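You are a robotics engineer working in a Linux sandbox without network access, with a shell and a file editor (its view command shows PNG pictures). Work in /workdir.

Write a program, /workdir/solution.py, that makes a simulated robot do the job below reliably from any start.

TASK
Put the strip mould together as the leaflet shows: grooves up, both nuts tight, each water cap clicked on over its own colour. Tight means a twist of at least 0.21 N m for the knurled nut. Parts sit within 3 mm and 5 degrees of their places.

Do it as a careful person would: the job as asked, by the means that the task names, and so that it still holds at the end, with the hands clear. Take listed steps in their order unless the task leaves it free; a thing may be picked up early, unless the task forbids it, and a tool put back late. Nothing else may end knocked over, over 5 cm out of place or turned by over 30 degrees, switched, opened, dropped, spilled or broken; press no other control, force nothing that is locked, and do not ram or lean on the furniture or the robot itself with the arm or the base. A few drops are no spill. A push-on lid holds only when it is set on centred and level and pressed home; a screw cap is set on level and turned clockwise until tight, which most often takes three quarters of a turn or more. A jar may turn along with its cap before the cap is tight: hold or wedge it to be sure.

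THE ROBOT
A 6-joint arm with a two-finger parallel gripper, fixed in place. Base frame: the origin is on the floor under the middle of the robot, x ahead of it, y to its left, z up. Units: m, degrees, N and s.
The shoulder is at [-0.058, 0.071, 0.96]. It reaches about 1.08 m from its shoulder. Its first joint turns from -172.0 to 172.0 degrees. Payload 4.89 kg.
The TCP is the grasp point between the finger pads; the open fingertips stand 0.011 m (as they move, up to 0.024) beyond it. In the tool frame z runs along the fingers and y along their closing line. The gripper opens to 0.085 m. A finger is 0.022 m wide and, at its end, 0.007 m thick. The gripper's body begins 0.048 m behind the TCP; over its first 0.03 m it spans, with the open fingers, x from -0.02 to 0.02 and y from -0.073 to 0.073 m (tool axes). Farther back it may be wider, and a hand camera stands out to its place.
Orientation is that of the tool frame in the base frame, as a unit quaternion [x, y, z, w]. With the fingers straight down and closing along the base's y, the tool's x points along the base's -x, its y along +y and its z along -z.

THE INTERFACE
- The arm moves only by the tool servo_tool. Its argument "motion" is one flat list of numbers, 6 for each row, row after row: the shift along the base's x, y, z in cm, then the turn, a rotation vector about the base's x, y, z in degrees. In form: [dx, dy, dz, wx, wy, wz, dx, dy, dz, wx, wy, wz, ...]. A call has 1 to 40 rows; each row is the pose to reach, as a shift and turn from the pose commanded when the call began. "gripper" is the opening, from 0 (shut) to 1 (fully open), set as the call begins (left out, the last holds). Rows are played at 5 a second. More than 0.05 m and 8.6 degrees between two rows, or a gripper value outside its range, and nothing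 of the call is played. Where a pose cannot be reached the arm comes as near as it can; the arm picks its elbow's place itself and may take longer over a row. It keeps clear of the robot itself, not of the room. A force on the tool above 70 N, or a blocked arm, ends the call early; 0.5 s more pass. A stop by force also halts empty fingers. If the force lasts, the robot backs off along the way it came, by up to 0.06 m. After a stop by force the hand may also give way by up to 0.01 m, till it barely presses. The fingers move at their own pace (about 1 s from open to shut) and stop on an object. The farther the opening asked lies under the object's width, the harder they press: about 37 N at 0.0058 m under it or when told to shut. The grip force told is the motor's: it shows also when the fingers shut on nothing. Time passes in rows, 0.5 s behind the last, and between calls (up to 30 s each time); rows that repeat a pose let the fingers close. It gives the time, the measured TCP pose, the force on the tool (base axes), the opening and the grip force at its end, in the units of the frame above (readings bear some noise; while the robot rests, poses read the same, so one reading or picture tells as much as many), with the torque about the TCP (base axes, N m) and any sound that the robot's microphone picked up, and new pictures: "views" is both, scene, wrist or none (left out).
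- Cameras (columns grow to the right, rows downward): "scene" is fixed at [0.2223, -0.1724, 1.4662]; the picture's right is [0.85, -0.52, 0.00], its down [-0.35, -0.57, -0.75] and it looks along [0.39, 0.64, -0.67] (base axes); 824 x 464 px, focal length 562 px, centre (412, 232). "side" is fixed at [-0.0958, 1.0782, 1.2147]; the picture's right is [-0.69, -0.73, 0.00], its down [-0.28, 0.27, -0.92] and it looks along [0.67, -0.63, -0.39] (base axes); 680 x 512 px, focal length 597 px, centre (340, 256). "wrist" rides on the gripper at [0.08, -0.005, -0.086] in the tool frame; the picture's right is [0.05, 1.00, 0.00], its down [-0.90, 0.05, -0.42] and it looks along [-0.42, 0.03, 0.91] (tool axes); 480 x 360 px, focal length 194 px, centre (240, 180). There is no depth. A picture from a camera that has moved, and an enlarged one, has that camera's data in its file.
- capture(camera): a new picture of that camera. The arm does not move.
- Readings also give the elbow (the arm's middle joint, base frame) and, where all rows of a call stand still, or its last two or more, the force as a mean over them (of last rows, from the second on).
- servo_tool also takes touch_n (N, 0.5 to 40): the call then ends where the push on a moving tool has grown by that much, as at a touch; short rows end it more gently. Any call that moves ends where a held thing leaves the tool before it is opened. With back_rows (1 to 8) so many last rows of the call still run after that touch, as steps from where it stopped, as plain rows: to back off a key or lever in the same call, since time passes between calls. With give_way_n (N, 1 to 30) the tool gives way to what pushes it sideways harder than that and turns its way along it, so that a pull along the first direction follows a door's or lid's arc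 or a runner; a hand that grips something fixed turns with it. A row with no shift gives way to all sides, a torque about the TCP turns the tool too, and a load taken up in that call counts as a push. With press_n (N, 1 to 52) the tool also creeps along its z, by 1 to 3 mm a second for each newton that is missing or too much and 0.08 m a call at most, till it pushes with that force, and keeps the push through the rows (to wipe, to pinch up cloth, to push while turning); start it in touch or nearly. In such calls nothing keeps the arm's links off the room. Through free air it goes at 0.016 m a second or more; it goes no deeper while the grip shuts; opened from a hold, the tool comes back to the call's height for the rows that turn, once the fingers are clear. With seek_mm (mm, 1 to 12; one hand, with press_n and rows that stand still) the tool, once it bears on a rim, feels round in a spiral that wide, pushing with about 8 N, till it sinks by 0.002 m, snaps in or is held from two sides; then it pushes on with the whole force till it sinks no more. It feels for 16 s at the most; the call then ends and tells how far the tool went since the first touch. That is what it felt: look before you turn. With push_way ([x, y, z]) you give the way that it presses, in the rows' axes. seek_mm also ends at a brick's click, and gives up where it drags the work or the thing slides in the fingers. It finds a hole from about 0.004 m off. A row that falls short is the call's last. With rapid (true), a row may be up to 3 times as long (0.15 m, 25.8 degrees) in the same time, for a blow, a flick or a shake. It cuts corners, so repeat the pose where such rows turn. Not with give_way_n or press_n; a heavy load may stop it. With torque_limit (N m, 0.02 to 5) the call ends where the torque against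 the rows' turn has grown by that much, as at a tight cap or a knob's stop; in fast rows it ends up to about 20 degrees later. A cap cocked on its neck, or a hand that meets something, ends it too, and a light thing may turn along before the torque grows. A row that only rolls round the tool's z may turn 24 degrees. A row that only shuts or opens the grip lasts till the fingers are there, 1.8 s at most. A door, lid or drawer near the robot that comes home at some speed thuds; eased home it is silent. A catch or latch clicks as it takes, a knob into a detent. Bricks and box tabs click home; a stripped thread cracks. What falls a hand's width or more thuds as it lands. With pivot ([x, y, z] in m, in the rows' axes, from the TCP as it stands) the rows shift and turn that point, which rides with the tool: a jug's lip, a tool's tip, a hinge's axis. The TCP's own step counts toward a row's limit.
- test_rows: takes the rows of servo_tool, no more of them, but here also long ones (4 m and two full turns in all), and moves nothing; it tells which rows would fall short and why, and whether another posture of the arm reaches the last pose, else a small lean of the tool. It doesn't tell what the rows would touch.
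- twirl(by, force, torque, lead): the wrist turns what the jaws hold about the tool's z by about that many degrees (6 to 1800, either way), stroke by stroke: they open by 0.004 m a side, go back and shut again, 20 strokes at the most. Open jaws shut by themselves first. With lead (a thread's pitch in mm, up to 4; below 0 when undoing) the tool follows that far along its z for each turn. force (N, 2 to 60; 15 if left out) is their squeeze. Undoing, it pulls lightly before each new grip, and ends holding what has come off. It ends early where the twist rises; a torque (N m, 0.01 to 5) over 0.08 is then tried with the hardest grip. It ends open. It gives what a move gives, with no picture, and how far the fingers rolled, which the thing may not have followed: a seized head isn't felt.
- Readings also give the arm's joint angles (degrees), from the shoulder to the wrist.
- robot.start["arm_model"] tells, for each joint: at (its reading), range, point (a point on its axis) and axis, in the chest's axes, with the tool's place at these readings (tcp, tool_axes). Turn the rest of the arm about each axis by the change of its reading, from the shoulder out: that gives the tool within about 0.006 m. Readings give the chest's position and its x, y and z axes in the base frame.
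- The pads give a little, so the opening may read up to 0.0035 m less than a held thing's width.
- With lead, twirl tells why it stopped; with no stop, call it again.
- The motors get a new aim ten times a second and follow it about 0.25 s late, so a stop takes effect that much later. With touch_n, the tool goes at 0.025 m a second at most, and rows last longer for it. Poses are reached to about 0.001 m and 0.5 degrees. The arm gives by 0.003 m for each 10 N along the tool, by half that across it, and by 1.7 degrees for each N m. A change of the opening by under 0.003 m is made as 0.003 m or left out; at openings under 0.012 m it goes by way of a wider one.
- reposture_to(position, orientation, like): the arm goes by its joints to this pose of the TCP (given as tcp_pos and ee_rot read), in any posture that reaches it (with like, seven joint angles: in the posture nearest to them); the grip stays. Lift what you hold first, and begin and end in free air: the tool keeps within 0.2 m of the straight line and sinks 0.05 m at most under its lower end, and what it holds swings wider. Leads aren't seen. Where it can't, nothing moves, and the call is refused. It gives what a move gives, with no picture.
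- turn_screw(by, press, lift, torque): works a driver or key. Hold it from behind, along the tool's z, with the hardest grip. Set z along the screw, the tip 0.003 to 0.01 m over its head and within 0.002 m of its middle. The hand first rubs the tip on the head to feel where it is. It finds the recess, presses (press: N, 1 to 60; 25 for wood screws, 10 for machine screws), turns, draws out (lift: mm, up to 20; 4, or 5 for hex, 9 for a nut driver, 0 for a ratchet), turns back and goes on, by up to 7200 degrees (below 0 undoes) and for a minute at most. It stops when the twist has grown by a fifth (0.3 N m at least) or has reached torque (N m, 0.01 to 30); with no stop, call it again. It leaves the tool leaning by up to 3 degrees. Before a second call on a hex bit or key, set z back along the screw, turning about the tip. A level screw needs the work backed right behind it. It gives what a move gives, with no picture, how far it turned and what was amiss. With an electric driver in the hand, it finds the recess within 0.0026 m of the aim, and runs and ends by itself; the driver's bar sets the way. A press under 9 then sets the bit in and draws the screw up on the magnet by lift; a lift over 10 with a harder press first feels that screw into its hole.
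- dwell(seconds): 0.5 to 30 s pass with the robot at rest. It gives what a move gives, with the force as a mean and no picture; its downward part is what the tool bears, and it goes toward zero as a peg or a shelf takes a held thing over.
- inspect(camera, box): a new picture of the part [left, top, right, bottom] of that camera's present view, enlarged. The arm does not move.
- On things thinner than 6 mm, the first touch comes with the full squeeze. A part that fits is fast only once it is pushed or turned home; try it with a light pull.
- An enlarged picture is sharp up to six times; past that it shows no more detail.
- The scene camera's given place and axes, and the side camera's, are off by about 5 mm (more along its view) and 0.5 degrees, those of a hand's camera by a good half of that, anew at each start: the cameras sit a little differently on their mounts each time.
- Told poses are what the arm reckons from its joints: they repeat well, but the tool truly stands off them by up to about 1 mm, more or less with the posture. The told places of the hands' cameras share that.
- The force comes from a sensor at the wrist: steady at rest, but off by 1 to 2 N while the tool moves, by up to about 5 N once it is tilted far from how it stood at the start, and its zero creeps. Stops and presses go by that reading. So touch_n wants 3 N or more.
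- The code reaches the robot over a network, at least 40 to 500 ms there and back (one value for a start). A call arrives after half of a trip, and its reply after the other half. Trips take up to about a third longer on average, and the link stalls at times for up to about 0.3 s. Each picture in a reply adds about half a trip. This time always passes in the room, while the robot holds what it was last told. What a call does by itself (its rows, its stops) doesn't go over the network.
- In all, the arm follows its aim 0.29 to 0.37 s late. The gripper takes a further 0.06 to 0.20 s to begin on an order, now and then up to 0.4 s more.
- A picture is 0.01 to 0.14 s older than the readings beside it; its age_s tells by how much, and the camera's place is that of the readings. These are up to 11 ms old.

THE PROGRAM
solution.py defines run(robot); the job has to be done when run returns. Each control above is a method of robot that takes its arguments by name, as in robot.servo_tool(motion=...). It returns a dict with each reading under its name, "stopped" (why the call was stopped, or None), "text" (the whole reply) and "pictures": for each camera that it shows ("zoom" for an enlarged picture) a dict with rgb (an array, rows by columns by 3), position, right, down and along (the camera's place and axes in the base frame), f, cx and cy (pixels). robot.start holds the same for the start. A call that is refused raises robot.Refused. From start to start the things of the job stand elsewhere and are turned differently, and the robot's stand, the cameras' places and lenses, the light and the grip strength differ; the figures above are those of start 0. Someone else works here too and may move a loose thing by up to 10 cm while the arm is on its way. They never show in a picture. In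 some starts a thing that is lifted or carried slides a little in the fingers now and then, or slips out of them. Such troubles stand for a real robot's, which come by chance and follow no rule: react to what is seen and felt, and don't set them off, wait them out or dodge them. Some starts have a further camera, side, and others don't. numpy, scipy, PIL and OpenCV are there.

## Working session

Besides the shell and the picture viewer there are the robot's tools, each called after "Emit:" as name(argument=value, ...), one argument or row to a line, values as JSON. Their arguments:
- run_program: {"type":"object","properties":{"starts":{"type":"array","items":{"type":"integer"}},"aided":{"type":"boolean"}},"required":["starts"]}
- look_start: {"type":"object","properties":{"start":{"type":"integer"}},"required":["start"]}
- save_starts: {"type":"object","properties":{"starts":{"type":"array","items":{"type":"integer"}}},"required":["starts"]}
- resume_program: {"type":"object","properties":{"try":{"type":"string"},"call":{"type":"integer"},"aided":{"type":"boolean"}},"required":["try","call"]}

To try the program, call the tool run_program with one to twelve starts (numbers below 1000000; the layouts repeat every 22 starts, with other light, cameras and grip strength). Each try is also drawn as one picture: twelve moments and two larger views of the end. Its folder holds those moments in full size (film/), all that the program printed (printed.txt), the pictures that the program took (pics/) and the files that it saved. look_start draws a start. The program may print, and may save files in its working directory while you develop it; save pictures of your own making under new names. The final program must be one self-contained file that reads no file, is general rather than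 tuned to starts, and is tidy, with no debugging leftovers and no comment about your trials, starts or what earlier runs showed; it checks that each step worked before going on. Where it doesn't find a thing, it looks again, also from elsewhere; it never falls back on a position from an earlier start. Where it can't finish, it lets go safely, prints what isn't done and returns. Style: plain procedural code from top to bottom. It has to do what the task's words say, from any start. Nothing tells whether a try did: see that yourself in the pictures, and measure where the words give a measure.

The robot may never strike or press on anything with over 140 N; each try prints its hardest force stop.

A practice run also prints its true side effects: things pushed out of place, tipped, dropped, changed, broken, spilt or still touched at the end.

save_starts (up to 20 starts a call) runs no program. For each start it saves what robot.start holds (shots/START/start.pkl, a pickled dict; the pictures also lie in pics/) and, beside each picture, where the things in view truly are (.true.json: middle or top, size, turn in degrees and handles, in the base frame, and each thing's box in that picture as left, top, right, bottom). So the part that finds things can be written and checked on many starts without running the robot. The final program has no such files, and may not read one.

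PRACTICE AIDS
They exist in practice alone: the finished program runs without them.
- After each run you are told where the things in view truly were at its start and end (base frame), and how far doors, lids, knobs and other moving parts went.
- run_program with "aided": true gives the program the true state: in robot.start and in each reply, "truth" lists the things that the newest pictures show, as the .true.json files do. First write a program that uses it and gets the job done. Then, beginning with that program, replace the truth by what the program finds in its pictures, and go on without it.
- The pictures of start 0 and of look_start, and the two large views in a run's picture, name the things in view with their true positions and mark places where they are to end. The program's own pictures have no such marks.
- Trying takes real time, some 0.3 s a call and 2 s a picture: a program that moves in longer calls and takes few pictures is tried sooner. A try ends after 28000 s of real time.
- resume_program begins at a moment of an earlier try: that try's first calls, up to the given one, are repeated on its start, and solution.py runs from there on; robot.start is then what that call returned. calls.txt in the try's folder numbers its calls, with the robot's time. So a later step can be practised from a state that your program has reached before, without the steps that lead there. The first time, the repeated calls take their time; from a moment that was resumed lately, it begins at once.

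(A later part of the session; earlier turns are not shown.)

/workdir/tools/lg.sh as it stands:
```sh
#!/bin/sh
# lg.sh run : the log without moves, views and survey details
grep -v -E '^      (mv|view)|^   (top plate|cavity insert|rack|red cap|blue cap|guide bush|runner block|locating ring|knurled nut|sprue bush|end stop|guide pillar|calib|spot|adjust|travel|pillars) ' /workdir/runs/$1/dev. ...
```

Emit:
run_program(
  starts=[125,126,127,128,129,130,131,132,133,134,135,136],
)

```text
start 125: the program ran to its end; ended at 1059 s after 553 calls; force stops 0; side effects: none; picture: runs/038_start125/film.png
truly, at the start (base frame, m): mould base middle [0.732, 0.312, 0.772], turned -90.0 degrees; guide pillar middle [0.71, 0.086, 0.776], turned -95.0 degrees; cavity insert middle [0.696, 0.508, 0.754], turned -6.0 degrees; end stop middle [0.912, 0.611, 0.754], turned -160.0 degrees; guide bush middle [0.613, 0.128, 0.753], turned 148.0 degrees; guide pillar middle [0.755, 0.082, 0.776], turned -95.0 degrees; cavity insert middle [0.774, 0.548, 0.754], turned 0.0 degrees; end stop middle [0.532, 0.467, 0.754], turned 40.0 degrees; guide bush middle [0.517, 0.184, 0.753], turned -128.0 degrees; runner block middle [0.531, 0.364, 0.754], turned 159.0 degrees; top plate middle [0.601, 0.313, 0.749], turned -95.0 degrees; sprue bush middle [0.843, 0.012, 0.754], turned -53.0 degrees; locating ring middle [0.526, 0.124, 0.748], turned 79.0 degrees; knurled nut middle [0.658, -0.013, 0.751], turned 97.0 degrees; knurled nut middle [0.523, -0.052, 0.751], turned 121.0 degrees; blue water cap middle [0.553, 0.405, 0.752], turned -62.0 degrees
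truly, at the end (base frame, m): mould base middle [0.732, 0.312, 0.772], turned -90.0 degrees; guide pillar middle [0.748, 0.181, 0.78], turned -90.0 degrees; cavity insert middle [0.728, 0.312, 0.762], turned 90.0 degrees; end stop middle [0.748, 0.202, 0.762], turned -90.0 degrees; guide bush middle [0.746, 0.443, 0.784], turned 178.0 degrees; guide pillar middle [0.746, 0.443, 0.78], turned -59.0 degrees; cavity insert middle [0.767, 0.312, 0.762], turned 90.0 degrees; end stop middle [0.746, 0.422, 0.762], turned 90.0 degrees; guide bush middle [0.748, 0.181, 0.784], turned -129.0 degrees; runner block middle [0.748, 0.312, 0.762], turned -90.0 degrees; top plate middle [0.747, 0.311, 0.779], turned -90.0 degrees; sprue bush middle [0.747, 0.312, 0.785], turned 22.0 degrees; locating ring middle [0.747, 0.312, 0.79], turned 93.0 degrees; knurled nut middle [0.747, 0.374, 0.793], turned 105.0 degrees; knurled nut middle [0.748, 0.249, 0.793], turned 136.0 degrees; blue water cap middle [0.69, 0.422, 0.771], turned -77.0 degrees
The mould is put together.

start 126: the program ran to its end; ended at 992 s after 533 calls; force stops 0; side effects: none; picture: runs/038_start126/film.png
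truly, at the start (base frame, m): mould base middle [0.616, 0.363, 0.766], turned -84.0 degrees; guide pillar middle [0.632, 0.147, 0.77], turned 149.0 degrees; cavity insert middle [0.517, 0.548, 0.749], turned -7.0 degrees; end stop middle [0.425, 0.488, 0.749], turned 51.0 degrees; guide bush middle [0.525, 0.198, 0.748], turned 122.0 degrees; guide pillar middle [0.673, 0.133, 0.77], turned 93.0 degrees; cavity insert middle [0.617, 0.609, 0.749], turned 3.0 degrees; end stop middle [0.467, 0.646, 0.749], turned 26.0 degrees; guide bush middle [0.443, 0.017, 0.748], turned 180.0 degrees; runner block middle [0.613, 0.037, 0.749], turned -144.0 degrees; top plate middle [0.479, 0.383, 0.744], turned -101.0 degrees; sprue bush middle [0.525, 0.121, 0.749], turned 80.0 degrees; locating ring middle [0.795, 0.054, 0.743], turned -85.0 degrees; knurled nut middle [0.462, 0.178, 0.746], turned -126.0 degrees; knurled nut middle [0.67, 0.0, 0.746], turned 7.0 degrees; blue water cap middle [0.504, 0.758, 0.747], turned -37.0 degrees
truly, at the end (base frame, m): mould base middle [0.616, 0.363, 0.766], turned -84.0 degrees; guide pillar middle [0.645, 0.239, 0.774], turned 159.0 degrees; cavity insert middle [0.612, 0.362, 0.757], turned 96.0 degrees; end stop middle [0.619, 0.469, 0.757], turned 96.0 degrees; guide bush middle [0.616, 0.489, 0.778], turned 152.0 degrees; guide pillar middle [0.616, 0.489, 0.774], turned 134.0 degrees; cavity insert middle [0.649, 0.366, 0.757], turned 96.0 degrees; end stop middle [0.642, 0.259, 0.757], turned 96.0 degrees; guide bush middle [0.645, 0.239, 0.778], turned -151.0 degrees; runner block middle [0.631, 0.364, 0.757], turned -84.0 degrees; top plate middle [0.631, 0.364, 0.773], turned -84.0 degrees; sprue bush middle [0.63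, 0.364, 0.779], turned 109.0 degrees; locating ring middle [0.63, 0.364, 0.783], turned -54.0 degrees; knurled nut middle [0.624, 0.424, 0.786], turned -75.0 degrees; knurled nut middle [0.637, 0.304, 0.786], turned 82.0 degrees; blue water cap middle [0.565, 0.464, 0.765], turned -82.0 degrees
The mould is put together.

start 127: the program ran to its end; ended at 1295 s after 576 calls; force stops 0; side effects: none; picture: runs/038_start127/film.png
truly, at the start (base frame, m): mould base middle [0.669, 0.445, 0.77], turned -86.0 degrees; guide pillar middle [0.659, 0.248, 0.774], turned -85.0 degrees; cavity insert middle [0.525, 0.652, 0.753], turned 20.0 degrees; end stop middle [0.559, 0.743, 0.753], turned -158.0 degrees; guide bush middle [0.488, 0.184, 0.752], turned 38.0 degrees; guide pillar middle [0.703, 0.252, 0.774], turned -85.0 degrees; cavity insert middle [0.697, 0.767, 0.753], turned 28.0 degrees; end stop middle [0.662, 0.653, 0.753], turned 89.0 degrees; guide bush middle [0.708, 0.201, 0.752], turned -87.0 degrees; runner block middle [0.585, 0.861, 0.753], turned 85.0 degrees; top plate middle [0.487, 0.444, 0.748], turned -91.0 degrees; sprue bush middle [0.547, 0.172, 0.753], turned -147.0 degrees; locating ring middle [0.789, 0.167, 0.747], turned -4.0 degrees; knurled nut middle [0.539, 0.232, 0.749], turned -141.0 degrees; knurled nut middle [0.551, 0.119, 0.749], turned -116.0 degrees; blue water cap middle [0.468, 0.123, 0.751], turned -37.0 degrees
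truly, at the end (base frame, m): mould base middle [0.669, 0.445, 0.77], turned -86.0 degrees; guide pillar middle [0.693, 0.318, 0.778], turned -72.0 degrees; cavity insert middle [0.702, 0.447, 0.761], turned 94.0 degrees; end stop middle [0.676, 0.553, 0.761], turned -86.0 degrees; guide bush middle [0.675, 0.573, 0.782], turned 68.0 degrees; guide pillar middle [0.675, 0.573, 0.778], turned -56.0 degrees; cavity insert middle [0.665, 0.444, 0.761], turned 94.0 degrees; end stop middle [0.691, 0.339, 0.761], turned 94.0 degrees; guide bush middle [0.693, 0.319, 0.782], turned -147.0 degrees; runner block middle [0.684, 0.446, 0.761], turned 94.0 degrees; top plate middle [0.684, 0.446, 0.777], turned -86.0 degrees; sprue bush middle [0.684, 0.446, 0.783], turned -132.0 degrees; locating ring middle [0.684, 0.446, 0.788], turned 25.0 degrees; knurled nut middle [0.688, 0.385, 0.791], turned -12.0 degrees; knurled nut middle [0.679, 0.507, 0.791], turned 21.0 degrees; blue water cap middle [0.621, 0.55, 0.769], turned -22.0 degrees
The mould is put together.

start 128: the program ran to its end; ended at 1193 s after 863 calls; force stops 0; side effects: none; picture: runs/038_start128/film.png
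truly, at the start (base frame, m): mould base middle [0.742, 0.31, 0.771], turned -93.0 degrees; guide pillar middle [0.716, 0.083, 0.775], turned -94.0 degrees; cavity insert middle [0.671, 0.504, 0.752], turned -5.0 degrees; end stop middle [0.772, 0.616, 0.752], turned 122.0 degrees; guide bush middle [0.617, -0.093, 0.751], turned 173.0 degrees; guide pillar middle [0.763, 0.08, 0.775], turned -94.0 degrees; cavity insert middle [0.654, 0.551, 0.752], turned -4.0 degrees; end stop middle [0.624, 0.671, 0.752], turned -16.0 degrees; guide bush middle [0.806, 0.001, 0.751], turned -136.0 degrees; runner block middle [0.755, 0.728, 0.752], turned 1.0 degrees; top plate middle [0.613, 0.297, 0.747], turned 86.0 degrees; sprue bush middle [0.886, -0.06, 0.752], turned 178.0 degrees; locating ring middle [0.536, -0.061, 0.745], turned 84.0 degrees; knurled nut middle [0.656, 0.014, 0.748], turned 46.0 degrees; knurled nut middle [0.781, -0.082, 0.748], turned 68.0 degrees; blue water cap middle [0.602, 0.081, 0.75], turned -85.0 degrees
truly, at the end (base frame, m): mould base middle [0.742, 0.31, 0.771], turned -93.0 degrees; guide pillar middle [0.75, 0.171, 0.779], turned -94.0 degrees; cavity insert middle [0.778, 0.308, 0.761], turned 87.0 degrees; end stop middle [0.751, 0.194, 0.761], turned -93.0 degrees; guide bush middle [0.617, -0.093, 0.751], turned 173.0 degrees; guide pillar middle [0.766, 0.447, 0.779], turned -63.0 degrees; cavity insert middle [0.738, 0.311, 0.761], turned 87.0 degrees; end stop middle [0.765, 0.425, 0.761], turned 87.0 degrees; guide bush middle [0.806, 0.001, 0.751], turned -136.0 degrees; runner block middle [0.758, 0.309, 0.761], turned -93.0 degrees; top plate middle [0.615, 0.297, 0.747], turned 86.0 degrees; sprue bush middle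 [0.886, -0.06, 0.752], turned 178.0 degrees; locating ring middle [0.536, -0.061, 0.745], turned 84.0 degrees; knurled nut middle [0.656, 0.014, 0.748], turned 46.0 degrees; knurled nut middle [0.781, -0.082, 0.748], turned 68.0 degrees; blue water cap middle [0.602, 0.081, 0.75], turned -85.0 degrees
Setback: the runner block has slipped out of the fingers
Setback: the mould is not where it was
Setback: the mould is not where it was
Setback: the top plate has slipped out of the fingers
Setback: the mould is not where it was
Setback: the mould is not where it was
Not done: top plate, guide bush, guide bush, sprue bush, locating ring, knurled nut, knurled nut, blue cap, red cap, blue cap, red cap

start 129: the program ran to its end; ended at 625 s after 532 calls; force stops 0; side effects: the hand isn't clear of cavity; picture: runs/038_start129/film.png
truly, at the start (base frame, m): mould base middle [0.701, 0.49, 0.774], turned -97.0 degrees; guide pillar middle [0.726, 0.218, 0.778], turned 157.0 degrees; cavity insert middle [0.668, 0.696, 0.755], turned 16.0 degrees; end stop middle [0.674, 0.834, 0.755], turned 75.0 degrees; guide bush middle [0.515, 0.697, 0.754], turned -5.0 degrees; guide pillar middle [0.772, 0.206, 0.778], turned -168.0 degrees; cavity insert middle [0.575, 0.831, 0.755], turned -114.0 degrees; end stop middle [0.544, 0.171, 0.755], turned -62.0 degrees; guide bush middle [0.611, 0.154, 0.754], turned 12.0 degrees; runner block middle [0.49, 0.532, 0.755], turned 91.0 degrees; top plate middle [0.57, 0.481, 0.75], turned -87.0 degrees; sprue bush middle [0.588, 0.291, 0.755], turned 169.0 degrees; locating ring middle [0.844, 0.122, 0.748], turned -51.0 degrees; knurled nut middle [0.835, 0.237, 0.752], turned 176.0 degrees; knurled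 nut middle [0.668, 0.167, 0.752], turned 111.0 degrees; blue water cap middle [0.679, 0.1, 0.753], turned 19.0 degrees
truly, at the end (base frame, m): mould base middle [0.701, 0.49, 0.774], turned -97.0 degrees; guide pillar middle [0.726, 0.218, 0.778], turned 157.0 degrees; cavity insert middle [0.646, 0.684, 0.845], turned 125.0 degrees; end stop middle [0.674, 0.834, 0.755], turned 75.0 degrees; guide bush middle [0.515, 0.697, 0.754], turned -5.0 degrees; guide pillar middle [0.772, 0.206, 0.778], turned -168.0 degrees; cavity insert middle [0.575, 0.831, 0.755], turned -114.0 degrees; end stop middle [0.544, 0.171, 0.755], turned -62.0 degrees; guide bush middle [0.611, 0.154, 0.754], turned 12.0 degrees; runner block middle [0.717, 0.489, 0.764], turned 83.0 degrees; top plate middle [0.57, 0.481, 0.75], turned -87.0 degrees; sprue bush middle [0.588, 0.291, 0.755], turned 169.0 degrees; locating ring middle [0.844, 0.122, 0.748], turned -51.0 degrees; knurled nut middle [0.835, 0.237, 0.752], turned 176.0 degrees; knurled nut middle [0.668, 0.167, 0.752], turned 111.0 degrees; blue water cap middle [0.679, 0.1, 0.753], turned 19.0 degrees
Setback: the cavity insert has slipped out of the fingers
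Setback: the cavity insert is not where it was
Setback: there is no clear way
Setback: there is no clear way
Setback: the fingers met something
Not done: cavity insert, cavity insert, end stop, end stop, guide pillar, guide pillar, top plate, guide bush, guide bush, sprue bush, locating ring, knurled nut, knurled nut, blue cap, red cap, blue cap, red cap

start 130: the program ran to its end; ended at 2090 s after 987 calls; force stops 0; side effects: none; picture: runs/038_start130/film.png
truly, at the start (base frame, m): mould base middle [0.669, 0.336, 0.777], turned -90.0 degrees; guide pillar middle [0.634, 0.127, 0.781], turned -52.0 degrees; cavity insert middle [0.439, 0.456, 0.759], turned -95.0 degrees; end stop middle [0.626, 0.532, 0.759], turned -92.0 degrees; guide bush middle [0.527, 0.055, 0.758], turned -49.0 degrees; guide pillar middle [0.681, 0.133, 0.781], turned -103.0 degrees; cavity insert middle [0.722, 0.64, 0.759], turned -167.0 degrees; end stop middle [0.536, -0.02, 0.759], turned -69.0 degrees; guide bush middle [0.438, 0.045, 0.758], turned 39.0 degrees; runner block middle [0.805, 0.033, 0.759], turned -72.0 degrees; top plate middle [0.542, 0.333, 0.753], turned -83.0 degrees; sprue bush middle [0.472, 0.286, 0.759], turned 77.0 degrees; locating ring middle [0.494, 0.13, 0.752], turned 102.0 degrees; knurled nut middle [0.474, 0.388, 0.755], turned 61.0 degrees; knurled nut middle [0.614, 0.043, 0.755], turned 74.0 degrees; blue water cap middle [0.489, 0.576, 0.757], turned -175.0 degrees
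truly, at the end (base frame, m): mould base middle [0.669, 0.336, 0.777], turned -90.0 degrees; guide pillar middle [0.684, 0.2, 0.785], turned -59.0 degrees; cavity insert middle [0.704, 0.336, 0.767], turned -90.0 degrees; end stop middle [0.684, 0.222, 0.767], turned -90.0 degrees; guide bush middle [0.684, 0.2, 0.79], turned -34.0 degrees; guide pillar middle [0.685, 0.472, 0.785], turned -81.0 degrees; cavity insert middle [0.665, 0.336, 0.767], turned -90.0 degrees; end stop middle [0.685, 0.45, 0.767], turned 90.0 degrees; guide bush middle [0.685, 0.472, 0.79], turned 83.0 degrees; runner block middle [0.685, 0.336, 0.767], turned -90.0 degrees; top plate middle [0.684, 0.336, 0.785], turned -90.0 degrees; sprue bush middle [0.681, 0.327, 0.803], turned 105.0 degrees; locating ring middle [0.681, 0.327, 0.796], turned 76.0 degrees; knurled nut middle [0.685, 0.401, 0.799], turned -79.0 degrees; knurled nut middle [0.684, 0.271, 0.799], turned -35.0 degrees; blue water cap middle [0.626, 0.279, 0.776], turned 155.0 degrees
Setback: the fingers did not shut on the end stop
Setback: the locating ring has left its place
Setback: the fingers met something
Setback: the fingers met something
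Setback: the fingers met something
Setback: the fingers met something
Not done: sprue bush, locating ring

start 131: the program ran to its end; ended at 1184 s after 563 calls; force stops 0; side effects: none; picture: runs/038_start131/film.png
truly, at the start (base frame, m): mould base middle [0.784, 0.241, 0.768], turned -88.0 degrees; guide pillar middle [0.766, 0.03, 0.771], turned -112.0 degrees; cavity insert middle [0.702, 0.444, 0.751], turned -11.0 degrees; end stop middle [0.615, 0.6, 0.751], turned -102.0 degrees; guide bush middle [0.572, 0.222, 0.75], turned 8.0 degrees; guide pillar middle [0.806, 0.014, 0.771], turned -112.0 degrees; cavity insert middle [0.893, 0.53, 0.751], turned 14.0 degrees; end stop middle [0.839, 0.616, 0.751], turned -129.0 degrees; guide bush middle [0.865, -0.123, 0.75], turned 53.0 degrees; runner block middle [0.74, 0.565, 0.751], turned 70.0 degrees; top plate middle [0.658, 0.215, 0.746], turned -99.0 degrees; sprue bush middle [0.977, -0.1, 0.751], turned -34.0 degrees; locating ring middle [0.623, -0.028, 0.745], turned 89.0 degrees; knurled nut middle [0.902, -0.072, 0.747], turned 142.0 degrees; knurled nut middle [0.602, 0.035, 0.747], turned -56.0 degrees; blue water cap middle [0.565, 0.163, 0.749], turned 62.0 degrees
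truly, at the end (base frame, m): mould base middle [0.784, 0.241, 0.768], turned -88.0 degrees; guide pillar middle [0.794, 0.366, 0.775], turned -88.0 degrees; cavity insert middle [0.817, 0.242, 0.758], turned 92.0 degrees; end stop middle [0.795, 0.346, 0.758], turned 92.0 degrees; guide bush middle [0.803, 0.117, 0.779], turned -7.0 degrees; guide pillar middle [0.803, 0.117, 0.775], turned -103.0 degrees; cavity insert middle [0.78, 0.241, 0.758], turned 92.0 degrees; end stop middle [0.802, 0.138, 0.758], turned -88.0 degrees; guide bush middle [0.794, 0.366, 0.779], turned 83.0 degrees; runner block middle [0.799, 0.242, 0.758], turned 92.0 degrees; top plate middle [0.798, 0.242, 0.775], turned -88.0 degrees; sprue bush middle [0.798, 0.242, 0.78], turned -18.0 degrees; locating ring middle [0.798, 0.242, 0.785], turned 104.0 degrees; knurled nut middle [0.801, 0.182, 0.788], turned -148.0 degrees; knurled nut middle [0.796, 0.301, 0.788], turned -44.0 degrees; blue water cap middle [0.741, 0.345, 0.766], turned 63.0 degrees
The mould is put together.

start 132: the program ran to its end; ended at 1403 s after 673 calls; force stops 0; side effects: none; picture: runs/038_start132/film.png
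truly, at the start (base frame, m): mould base middle [0.678, 0.552, 0.764], turned -81.0 degrees; guide pillar middle [0.709, 0.32, 0.768], turned 48.0 degrees; cavity insert middle [0.513, 0.698, 0.747], turned 14.0 degrees; end stop middle [0.499, 0.816, 0.747], turned 135.0 degrees; guide bush middle [0.818, 0.283, 0.746], turned 88.0 degrees; guide pillar middle [0.754, 0.32, 0.768], turned -172.0 degrees; cavity insert middle [0.61, 0.792, 0.747], turned 1.0 degrees; end stop middle [0.636, 0.24, 0.747], turned -35.0 degrees; guide bush middle [0.5, 0.221, 0.746], turned 93.0 degrees; runner block middle [0.601, 0.153, 0.747], turned -165.0 degrees; top plate middle [0.557, 0.524, 0.742], turned -79.0 degrees; sprue bush middle [0.508, 0.153, 0.747], turned -14.0 degrees; locating ring middle [0.513, 0.325, 0.74], turned -64.0 degrees; knurled nut middle [0.509, 0.426, 0.743], turned 128.0 degrees; knurled nut middle [0.685, 0.839, 0.743], turned -16.0 degrees; blue water cap middle [0.457, 0.515, 0.745], turned -88.0 degrees
truly, at the end (base frame, m): mould base middle [0.678, 0.552, 0.764], turned -81.0 degrees; guide pillar middle [0.712, 0.426, 0.772], turned 57.0 degrees; cavity insert middle [0.711, 0.557, 0.755], turned 99.0 degrees; end stop middle [0.709, 0.446, 0.755], turned 99.0 degrees; guide bush middle [0.673, 0.682, 0.777], turned 118.0 degrees; guide pillar middle [0.673, 0.683, 0.772], turned -148.0 degrees; cavity insert middle [0.673, 0.551, 0.755], turned 99.0 degrees; end stop middle [0.676, 0.662, 0.755], turned 99.0 degrees; guide bush middle [0.712, 0.426, 0.777], turned 108.0 degrees; runner block middle [0.693, 0.554, 0.755], turned -81.0 degrees; top plate middle [0.693, 0.554, 0.772], turned -81.0 degrees; sprue bush middle [0.692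, 0.554, 0.778], turned 16.0 degrees; locating ring middle [0.692, 0.554, 0.782], turned -49.0 degrees; knurled nut middle [0.683, 0.615, 0.785], turned 4.0 degrees; knurled nut middle [0.702, 0.493, 0.785], turned 166.0 degrees; blue water cap middle [0.62, 0.654, 0.763], turned -103.0 degrees
Setback: the fingers did not shut on the cavity insert
The mould is put together.

start 133: the program ran to its end; ended at 1133 s after 635 calls; force stops 0; side effects: none; picture: runs/038_start133/film.png
truly, at the start (base frame, m): mould base middle [0.785, -0.094, 0.775], turned -138.0 degrees; guide pillar middle [0.638, -0.271, 0.779], turned 31.0 degrees; cavity insert middle [0.907, 0.059, 0.759], turned 139.0 degrees; end stop middle [0.448, -0.303, 0.759], turned -66.0 degrees; guide bush middle [0.681, -0.383, 0.758], turned 134.0 degrees; guide pillar middle [0.658, -0.307, 0.779], turned -86.0 degrees; cavity insert middle [0.692, 0.055, 0.759], turned -135.0 degrees; end stop middle [0.634, -0.391, 0.759], turned -60.0 degrees; guide bush middle [0.666, -0.491, 0.758], turned 1.0 degrees; runner block middle [0.584, -0.437, 0.759], turned -51.0 degrees; top plate middle [0.693, -0.042, 0.755], turned -135.0 degrees; sprue bush middle [0.426, -0.234, 0.759], turned -58.0 degrees; locating ring middle [1.113, 0.008, 0.753], turned 110.0 degrees; knurled nut middle [0.912, 0.28, 0.756], turned 75.0 degrees; knurled nut middle [0.482, -0.198, 0.756], turned 96.0 degrees; blue water cap middle [0.546, -0.153, 0.758], turned -144.0 degrees
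truly, at the end (base frame, m): mould base middle [0.786, -0.094, 0.775], turned -138.0 degrees; guide pillar middle [0.884, -0.023, 0.783], turned 45.0 degrees; cavity insert middle [0.807, -0.117, 0.767], turned -138.0 degrees; end stop middle [0.87, -0.036, 0.767], turned -138.0 degrees; guide bush middle [0.706, -0.185, 0.787], turned 134.0 degrees; guide pillar middle [0.706, -0.185, 0.783], turned -87.0 degrees; cavity insert middle [0.783, -0.091, 0.767], turned -138.0 degrees; end stop middle [0.72, -0.172, 0.767], turned 42.0 degrees; guide bush middle [0.885, -0.023, 0.787], turned 30.0 degrees; runner block middle [0.795, -0.104, 0.767], turned 42.0 degrees; top plate middle [0.795, -0.104, 0.782], turned -138.0 degrees; sprue bush middle [0.795, -0.104, 0.788], turned -38.0 degrees; locating ring middle [0.795, -0.104, 0.792], turned 86.0 degrees; knurled nut middle [0.838, -0.065, 0.795], turned -127.0 degrees; knurled nut middle [0.752, -0.143, 0.795], turned -40.0 degrees; blue water cap middle [0.836, 0.003, 0.774], turned -159.0 degrees
Setback: the fingers did not shut on the cavity insert
The mould is put together.

start 134: the program ran to its end; ended at 1160 s after 547 calls; force stops 0; side effects: none; picture: runs/038_start134/film.png
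truly, at the start (base frame, m): mould base middle [0.732, 0.304, 0.767], turned -101.0 degrees; guide pillar middle [0.712, 0.058, 0.771], turned 38.0 degrees; cavity insert middle [0.878, 0.678, 0.749], turned -3.0 degrees; end stop middle [0.557, 0.58, 0.749], turned 122.0 degrees; guide bush middle [0.545, 0.509, 0.748], turned -50.0 degrees; guide pillar middle [0.758, 0.056, 0.771], turned 174.0 degrees; cavity insert middle [0.737, 0.593, 0.749], turned 174.0 degrees; end stop middle [0.657, -0.017, 0.749], turned 150.0 degrees; guide bush middle [0.618, -0.078, 0.748], turned 150.0 degrees; runner block middle [0.532, 0.229, 0.749], turned -147.0 degrees; top plate middle [0.614, 0.32, 0.744], turned -94.0 degrees; sprue bush middle [0.577, 0.064, 0.749], turned 114.0 degrees; locating ring middle [0.83, -0.012, 0.742], turned -88.0 degrees; knurled nut middle [0.573, 0.142, 0.745], turned -176.0 degrees; knurled nut middle [0.912, -0.021, 0.745], turned -170.0 degrees; blue water cap middle [0.688, -0.05, 0.747], turned -27.0 degrees
truly, at the end (base frame, m): mould base middle [0.732, 0.304, 0.767], turned -101.0 degrees; guide pillar middle [0.721, 0.171, 0.775], turned 45.0 degrees; cavity insert middle [0.728, 0.305, 0.757], turned 79.0 degrees; end stop middle [0.725, 0.192, 0.757], turned 79.0 degrees; guide bush middle [0.773, 0.431, 0.779], turned -65.0 degrees; guide pillar middle [0.773, 0.431, 0.775], turned -165.0 degrees; cavity insert middle [0.767, 0.297, 0.757], turned -101.0 degrees; end stop middle [0.769, 0.41, 0.757], turned -101.0 degrees; guide bush middle [0.721, 0.171, 0.779], turned 180.0 degrees; runner block middle [0.747, 0.301, 0.757], turned -101.0 degrees; top plate middle [0.747, 0.301, 0.774], turned -101.0 degrees; sprue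 bush middle [0.747, 0.301, 0.78], turned 144.0 degrees; locating ring middle [0.747, 0.301, 0.785], turned -58.0 degrees; knurled nut middle [0.735, 0.239, 0.788], turned 59.0 degrees; knurled nut middle [0.76, 0.363, 0.788], turned 86.0 degrees; blue water cap middle [0.68, 0.257, 0.766], turned -11.0 degrees
The mould is put together.

start 135: the program ran to its end; ended at 957 s after 545 calls; force stops 0; side effects: none; picture: runs/038_start135/film.png
truly, at the start (base frame, m): mould base middle [0.672, 0.312, 0.772], turned -93.0 degrees; guide pillar middle [0.627, 0.086, 0.775], turned -98.0 degrees; cavity insert middle [0.599, 0.562, 0.754], turned 30.0 degrees; end stop middle [0.615, 0.678, 0.754], turned -171.0 degrees; guide bush middle [0.532, -0.015, 0.753], turned 14.0 degrees; guide pillar middle [0.672, 0.08, 0.775], turned -98.0 degrees; cavity insert middle [0.465, 0.474, 0.754], turned -90.0 degrees; end stop middle [0.741, 0.738, 0.754], turned 26.0 degrees; guide bush middle [0.742, 0.033, 0.753], turned 108.0 degrees; runner block middle [0.502, 0.717, 0.754], turned 104.0 degrees; top plate middle [0.516, 0.322, 0.749], turned -92.0 degrees; sprue bush middle [0.582, -0.043, 0.754], turned -99.0 degrees; locating ring middle [0.517, 0.087, 0.748], turned -162.0 degrees; knurled nut middle [0.472, -0.009, 0.751], turned 166.0 degrees; knurled nut middle [0.501, -0.074, 0.751], turned -90.0 degrees; blue water cap middle [0.566, 0.179, 0.752], turned 6.0 degrees
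truly, at the end (base frame, m): mould base middle [0.673, 0.312, 0.772], turned -93.0 degrees; guide pillar middle [0.681, 0.182, 0.779], turned -93.0 degrees; cavity insert middle [0.707, 0.31, 0.762], turned 87.0 degrees; end stop middle [0.693, 0.419, 0.762], turned -93.0 degrees; guide bush middle [0.694, 0.44, 0.784], turned 59.0 degrees; guide pillar middle [0.694, 0.44, 0.779], turned -63.0 degrees; cavity insert middle [0.669, 0.312, 0.762], turned -93.0 degrees; end stop middle [0.682, 0.202, 0.762], turned 87.0 degrees; guide bush middle [0.681, 0.182, 0.784], turned 108.0 degrees; runner block middle [0.688, 0.311, 0.762], turned 87.0 degrees; top plate middle [0.687, 0.311, 0.779], turned -93.0 degrees; sprue bush middle [0.687, 0.311, 0.785], turned -69.0 degrees; locating ring middle [0.688, 0.311, 0.789], turned -147.0 degrees; knurled nut middle [0.691, 0.373, 0.792], turned 42.0 degrees; knurled nut middle [0.684, 0.249, 0.792], turned 151.0 degrees; blue water cap middle [0.629, 0.259, 0.77], turned 7.0 degrees
The mould is put together.

start 136: the program ran to its end; ended at 1601 s after 756 calls; force stops 0; side effects: none; picture: runs/038_start136/film.png
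truly, at the start (base frame, m): mould base middle [0.764, 0.403, 0.772], turned -94.0 degrees; guide pillar middle [0.732, 0.152, 0.776], turned -100.0 degrees; cavity insert middle [0.715, 0.595, 0.754], turned 16.0 degrees; end stop middle [0.536, 0.424, 0.754], turned 162.0 degrees; guide bush middle [0.883, 0.027, 0.753], turned 162.0 degrees; guide pillar middle [0.765, 0.12, 0.776], turned -170.0 degrees; cavity insert middle [0.67, 0.728, 0.754], turned -113.0 degrees; end stop middle [0.949, 0.119, 0.754], turned -28.0 degrees; guide bush middle [0.586, 0.735, 0.753], turned -96.0 degrees; runner block middle [0.668, 0.068, 0.754], turned -120.0 degrees; top plate middle [0.645, 0.387, 0.749], turned 84.0 degrees; sprue bush middle [0.612, 0.079, 0.754], turned 75.0 degrees; locating ring middle [0.553, 0.311, 0.747], turned 76.0 degrees; knurled nut middle [0.872, 0.153, 0.751], turned -166.0 degrees; knurled nut middle [0.56, 0.592, 0.751], turned 114.0 degrees; blue water cap middle [0.526, 0.153, 0.752], turned 166.0 degrees
truly, at the end (base frame, m): mould base middle [0.764, 0.403, 0.772], turned -94.0 degrees; guide pillar middle [0.79, 0.534, 0.78], turned -75.0 degrees; cavity insert middle [0.799, 0.401, 0.762], turned 86.0 degrees; end stop middle [0.771, 0.29, 0.762], turned -94.0 degrees; guide bush middle [0.79, 0.534, 0.785], turned -169.0 degrees; guide pillar middle [0.769, 0.269, 0.78], turned -160.0 degrees; cavity insert middle [0.76, 0.404, 0.762], turned -94.0 degrees; end stop middle [0.788, 0.513, 0.762], turned 85.0 degrees; guide bush middle [0.769, 0.269, 0.785], turned -125.0 degrees; runner block middle [0.779, 0.402, 0.762], turned -94.0 degrees; top plate middle [0.78, 0.402, 0.78], turned -94.0 degrees; sprue bush middle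 [0.779, 0.402, 0.786], turned 104.0 degrees; locating ring middle [0.779, 0.402, 0.79], turned 76.0 degrees; knurled nut middle [0.774, 0.339, 0.793], turned -100.0 degrees; knurled nut middle [0.784, 0.465, 0.793], turned 78.0 degrees; blue water cap middle [0.718, 0.35, 0.771], turned -179.0 degrees
Setback: the mould is not where it was
Setback: the knurled nut has slipped out of the fingers
The mould is put together.
```

```bash
cd /workdir && tools/lg.sh 038_start128 200 | grep -v -E "still|lump" | sed -n '/===== top plate/,$p' | head -80; echo; tools/lg.sh 038_start136 200 | grep -B8 -A3 "mould is not"; for r in runs/038_start*/; do echo $r $(tools/lg.sh $(basename $r) | sed -n '/===== top plate/,/LOWERED/p' | grep "^ base" | head -1); done; for r in runs/035_start*/ runs/037_start*/; do echo $r $(tools/lg.sh $(basename $r) | sed -n '/===== top plate/,/LOWERED/p' | grep "^ base" | head -1); done
```

```text
===== top plate [0. 0.]
 plan 0 10.597
 there top plate 0.571 [ 0.13 -0.11 0. 0. 0. 0.02]
 there top plate 0.576 [-0.17 0.05 0. 0. -0. 0.01]
 grip 0.181 [-0.36 -0.06 -0.33 0.08 -0.08 0.15]
 load top plate 0.573 [ 0.17 -0.19 0.06 1.3 -0.02 0.08] 0.6 [ 0.04 -0.12 0.33 0.91 0.02 0.05]
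 base 0.209 [ 0. 0.61 -0.02 0. 0. 0.09]
TROUBLE the mould is not where it was
 load top plate 0.576 [-0.02 -0.17 -0.01 0.71 -0.03 0.05] 0.572 [-0.01 -0.19 -0.04 0.85 -0.05 0.06]
 follow base 0.689 [ 0.28 -0.09 0. 0. 0. -0.03]
 STRAY top plate 0.811 0.572 [ 20.6 -144.2 6.7] [ 0. -0. 1.] True
 pillar -45 0.171
 pillar 0 0.149
 pillar 45 0.139
 STOCK lacking {} []
===== top plate [0. 0.]
 plan 0 10.209
 there top plate 0.581 [ 0.27 -0.13 0. 0. -0. -0.01]
 there top plate 0.596 [ 0.22 0.27 0. -0. 0. 0. ]
 grip 0.181 [-0.56 0.28 0.27 -0.08 0.08 0.2 ]
 load top plate 0.594 [ 0.27 -0.74 0.04 0.67 0.18 0. ] 0.605 [ 0.2 -0.71 0.22 0.58 0.28 -0.01]
 base 0.226 [ 0.15 0.08 -0.01 0. 0. -0.01]
TROUBLE the mould is not where it was
 load top plate 0.535 [0.03 0.03 0. 0.62 0.08 0.02] 0.532 [0.01 0.01 0.04 0.77 0.11 0.01]
 follow base 0.689 [-0.15 0.16 0. 0. 0. -0. ]
 STRAY top plate 0.827 0.563 [ 20.7 -143.9 6.7] [ 0. -0. 1.] True
 pillar -45 0.154
 pillar 0 0.139
 pillar 45 0.14
 STOCK lacking {} []
===== top plate [0. 0.]
 plan 6 10.556
 there top plate 0.594 [ 0.16 -0.5 0. 0. 0. 0.02]
 there top plate 0.581 [-0.2 0.08 0. 0. -0. -0.04]
 grip 0.181 [-0.33 -0.07 0.35 -0.05 -0.08 -0.01]
TROUBLE the top plate has slipped out of the fingers
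 follow base 0.683 [0.07 0.07 0. 0. 0. 0. ]
 STRAY top plate 0.822 0.578 [ 20.7 -142.2 6.7] [ 0. -0. 1.] True
 pillar -45 0.162
 pillar 0 0.145
 pillar 45 0.137
 STOCK lacking {} []
===== top plate [0. 0.]
 plan 6 10.163
 there top plate 0.564 [ 0.27 -0.33 0. 0. 0. 0.05]
 there top plate 0.579 [ 0.39 0.33 0. -0. -0. -0.04]
 grip 0.181 [-0.45 0.33 0.36 0.02 -0.16 -0.07]
 load top plate 0.58 [ 0.28 -0.69 0.02 0.94 0.15 0.04] 0.579 [ 0.21 -0.65 0.16 0.81 0.25 0.04]
 base 0.122 [ 0.49 0.52 -0. 0. 0. 0.04]
TROUBLE the mould is not where it was
 load top plate 0.556 [-0.24 -0.44 -0.02 0.64 -0.05 -0.12] 0.564 [-0.04 -0.44 -0.33 0.66 0.04 -0.06]
 follow base 0.705 [ 0.04 -0.29 0. 0. 0. -0. ]
 STRAY top plate 0.828 0.558 [ 20.1 -142.1 6.7] [-0. 0. 1.] True
 pillar -45 0.16
 pillar 0 0.147
 pillar 45 0.146
 STOCK lacking {} []
===== top plate [0. 0.]
 plan -6 10.643
 there top plate 0.513 [ 0. -0.22 0. -0. -0. 0.02]
 there top plate 0.551 [-0.37 0.01 0. -0. -0. 0.01]
 grip 0.181 [-0.56 0.01 0.27 -0.12 -0.08 0.09]
 load top plate 0.607 [-0.53 -0.24 -0.04 0.6 -0.02 0.09] 0.63 [-0.42 -0.29 -0.24 0.99 -0.05 0.16]
 base 0.277 [-0.16 -0.09 -0.02 0. 0. -0.08]
TROUBLE the mould is not where it was
 load top plate 0.552 [-0.38 -0.33 0.04 0.89 -0.03 0.14] 0.546 [-0.49 -0.31 0.26 0.63 -0.07 0.12]

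 seated guide pillar 0.654 [-0.04 0.5 0. 0. 0. 0. ]
===== top plate [0. 0.]
 plan 0 10.906
 there top plate 0.618 [ 0.31 -0.15 0. 0. 0. 0. ]
 there top plate 0.59 [-0.01 -0.15 0. -0. -0. -0.01]
 grip -0.145 [-0.34 0.16 0.1 -0.08 -0.08 -0.13]
 load top plate 0.597 [-0.46 -0.26 -0.04 0.27 0.03 0.01] 0.608 [-0.38 -0.23 -0.22 0.15 0. -0.01]
 base 0.272 [ 0.09 0.4 0. 0. 0. -0.01]
TROUBLE the mould is not where it was
 load top plate 0.574 [-0.03 -0.09 0.03 -0.7 0.02 -0.03] 0.581 [-0.14 -0.06 0.22 -0.84 0.06 -0.02]
 follow base 0.69 [0.67 0.29 0. 0. 0. 0.03]
 still rack 0.559 [ 0.2 -0. 0. 0. 0. -0. ]
runs/038_start125/ base 0.375 [-0.21 0.25 0. 0. 0. -0.03]
runs/038_start126/ base 0.337 [-0.19 0.04 -0.01 0. 0. -0.11]
runs/038_start127/ base 0.379 [-0.36 0.12 -0. 0. 0. 0.03]
runs/038_start128/ base 0.209 [ 0. 0.61 -0.02 0. 0. 0.09]
runs/038_start129/
runs/038_start130/ base 0.282 [-0.44 0.22 0.01 0. 0. 0.01]
runs/038_start131/ base 0.408 [0.07 0.01 0.01 0. 0. 0.01]
runs/038_start132/ base 0.362 [-0.24 0.24 -0.02 0. 0. 0.03]
runs/038_start133/ base 0.467 [-0.35 0.42 0. 0. 0. -0.05]
runs/038_start134/ base 0.293 [ 0.2 0.44 -0.01 0. 0. 0.15]
runs/038_start135/ base 0.355 [ 0.24 0.74 0.01 0. 0. -0.39]
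runs/038_start136/ base 0.272 [ 0.09 0.4 0. 0. 0. -0.01]
runs/035_start102/ base 0.348 [0.19 0.47 0.01 0. 0. 0. ]
runs/035_start103/ base 0.392 [0.24 0.94 0.01 0. 0. 0.02]
runs/035_start104/
runs/035_start105/ base 0.368 [ 0.31 0.53 0.01 0. 0. -0.38]
runs/035_start106/ base 0.345 [ 0.15 -0.11 0.01 0. 0. -0.23]
runs/035_start107/ base 0.368 [ 0.79 -0.09 -0. 0. 0. 0.07]
runs/035_start108/
runs/035_start109/ base 0.38 [-0.5 0.09 -0. 0. 0. -0.21]
runs/035_start110/ base 0.416 [ 0.35 0.5 -0.02 0. 0. 0.1 ]
runs/035_start111/ base 0.449 [-0.2 -0.06 -0.01 0. 0. 0.03]
runs/035_start112/ base 0.39 [-0.31 0.42 0.02 0. 0. 0.02]
runs/035_start113/ base 0.37 [-0.48 0.11 0.02 0. 0. -0. ]
runs/037_start116/ base 0.398 [-0.18 0.24 0. 0. 0. 0.05]
runs/037_start118/ base 0.418 [-0.11 0.23 0. 0. 0. 0.02]
runs/037_start119/ base 0.409 [-0.2 0.49 0.02 0. 0. 0.06]
```

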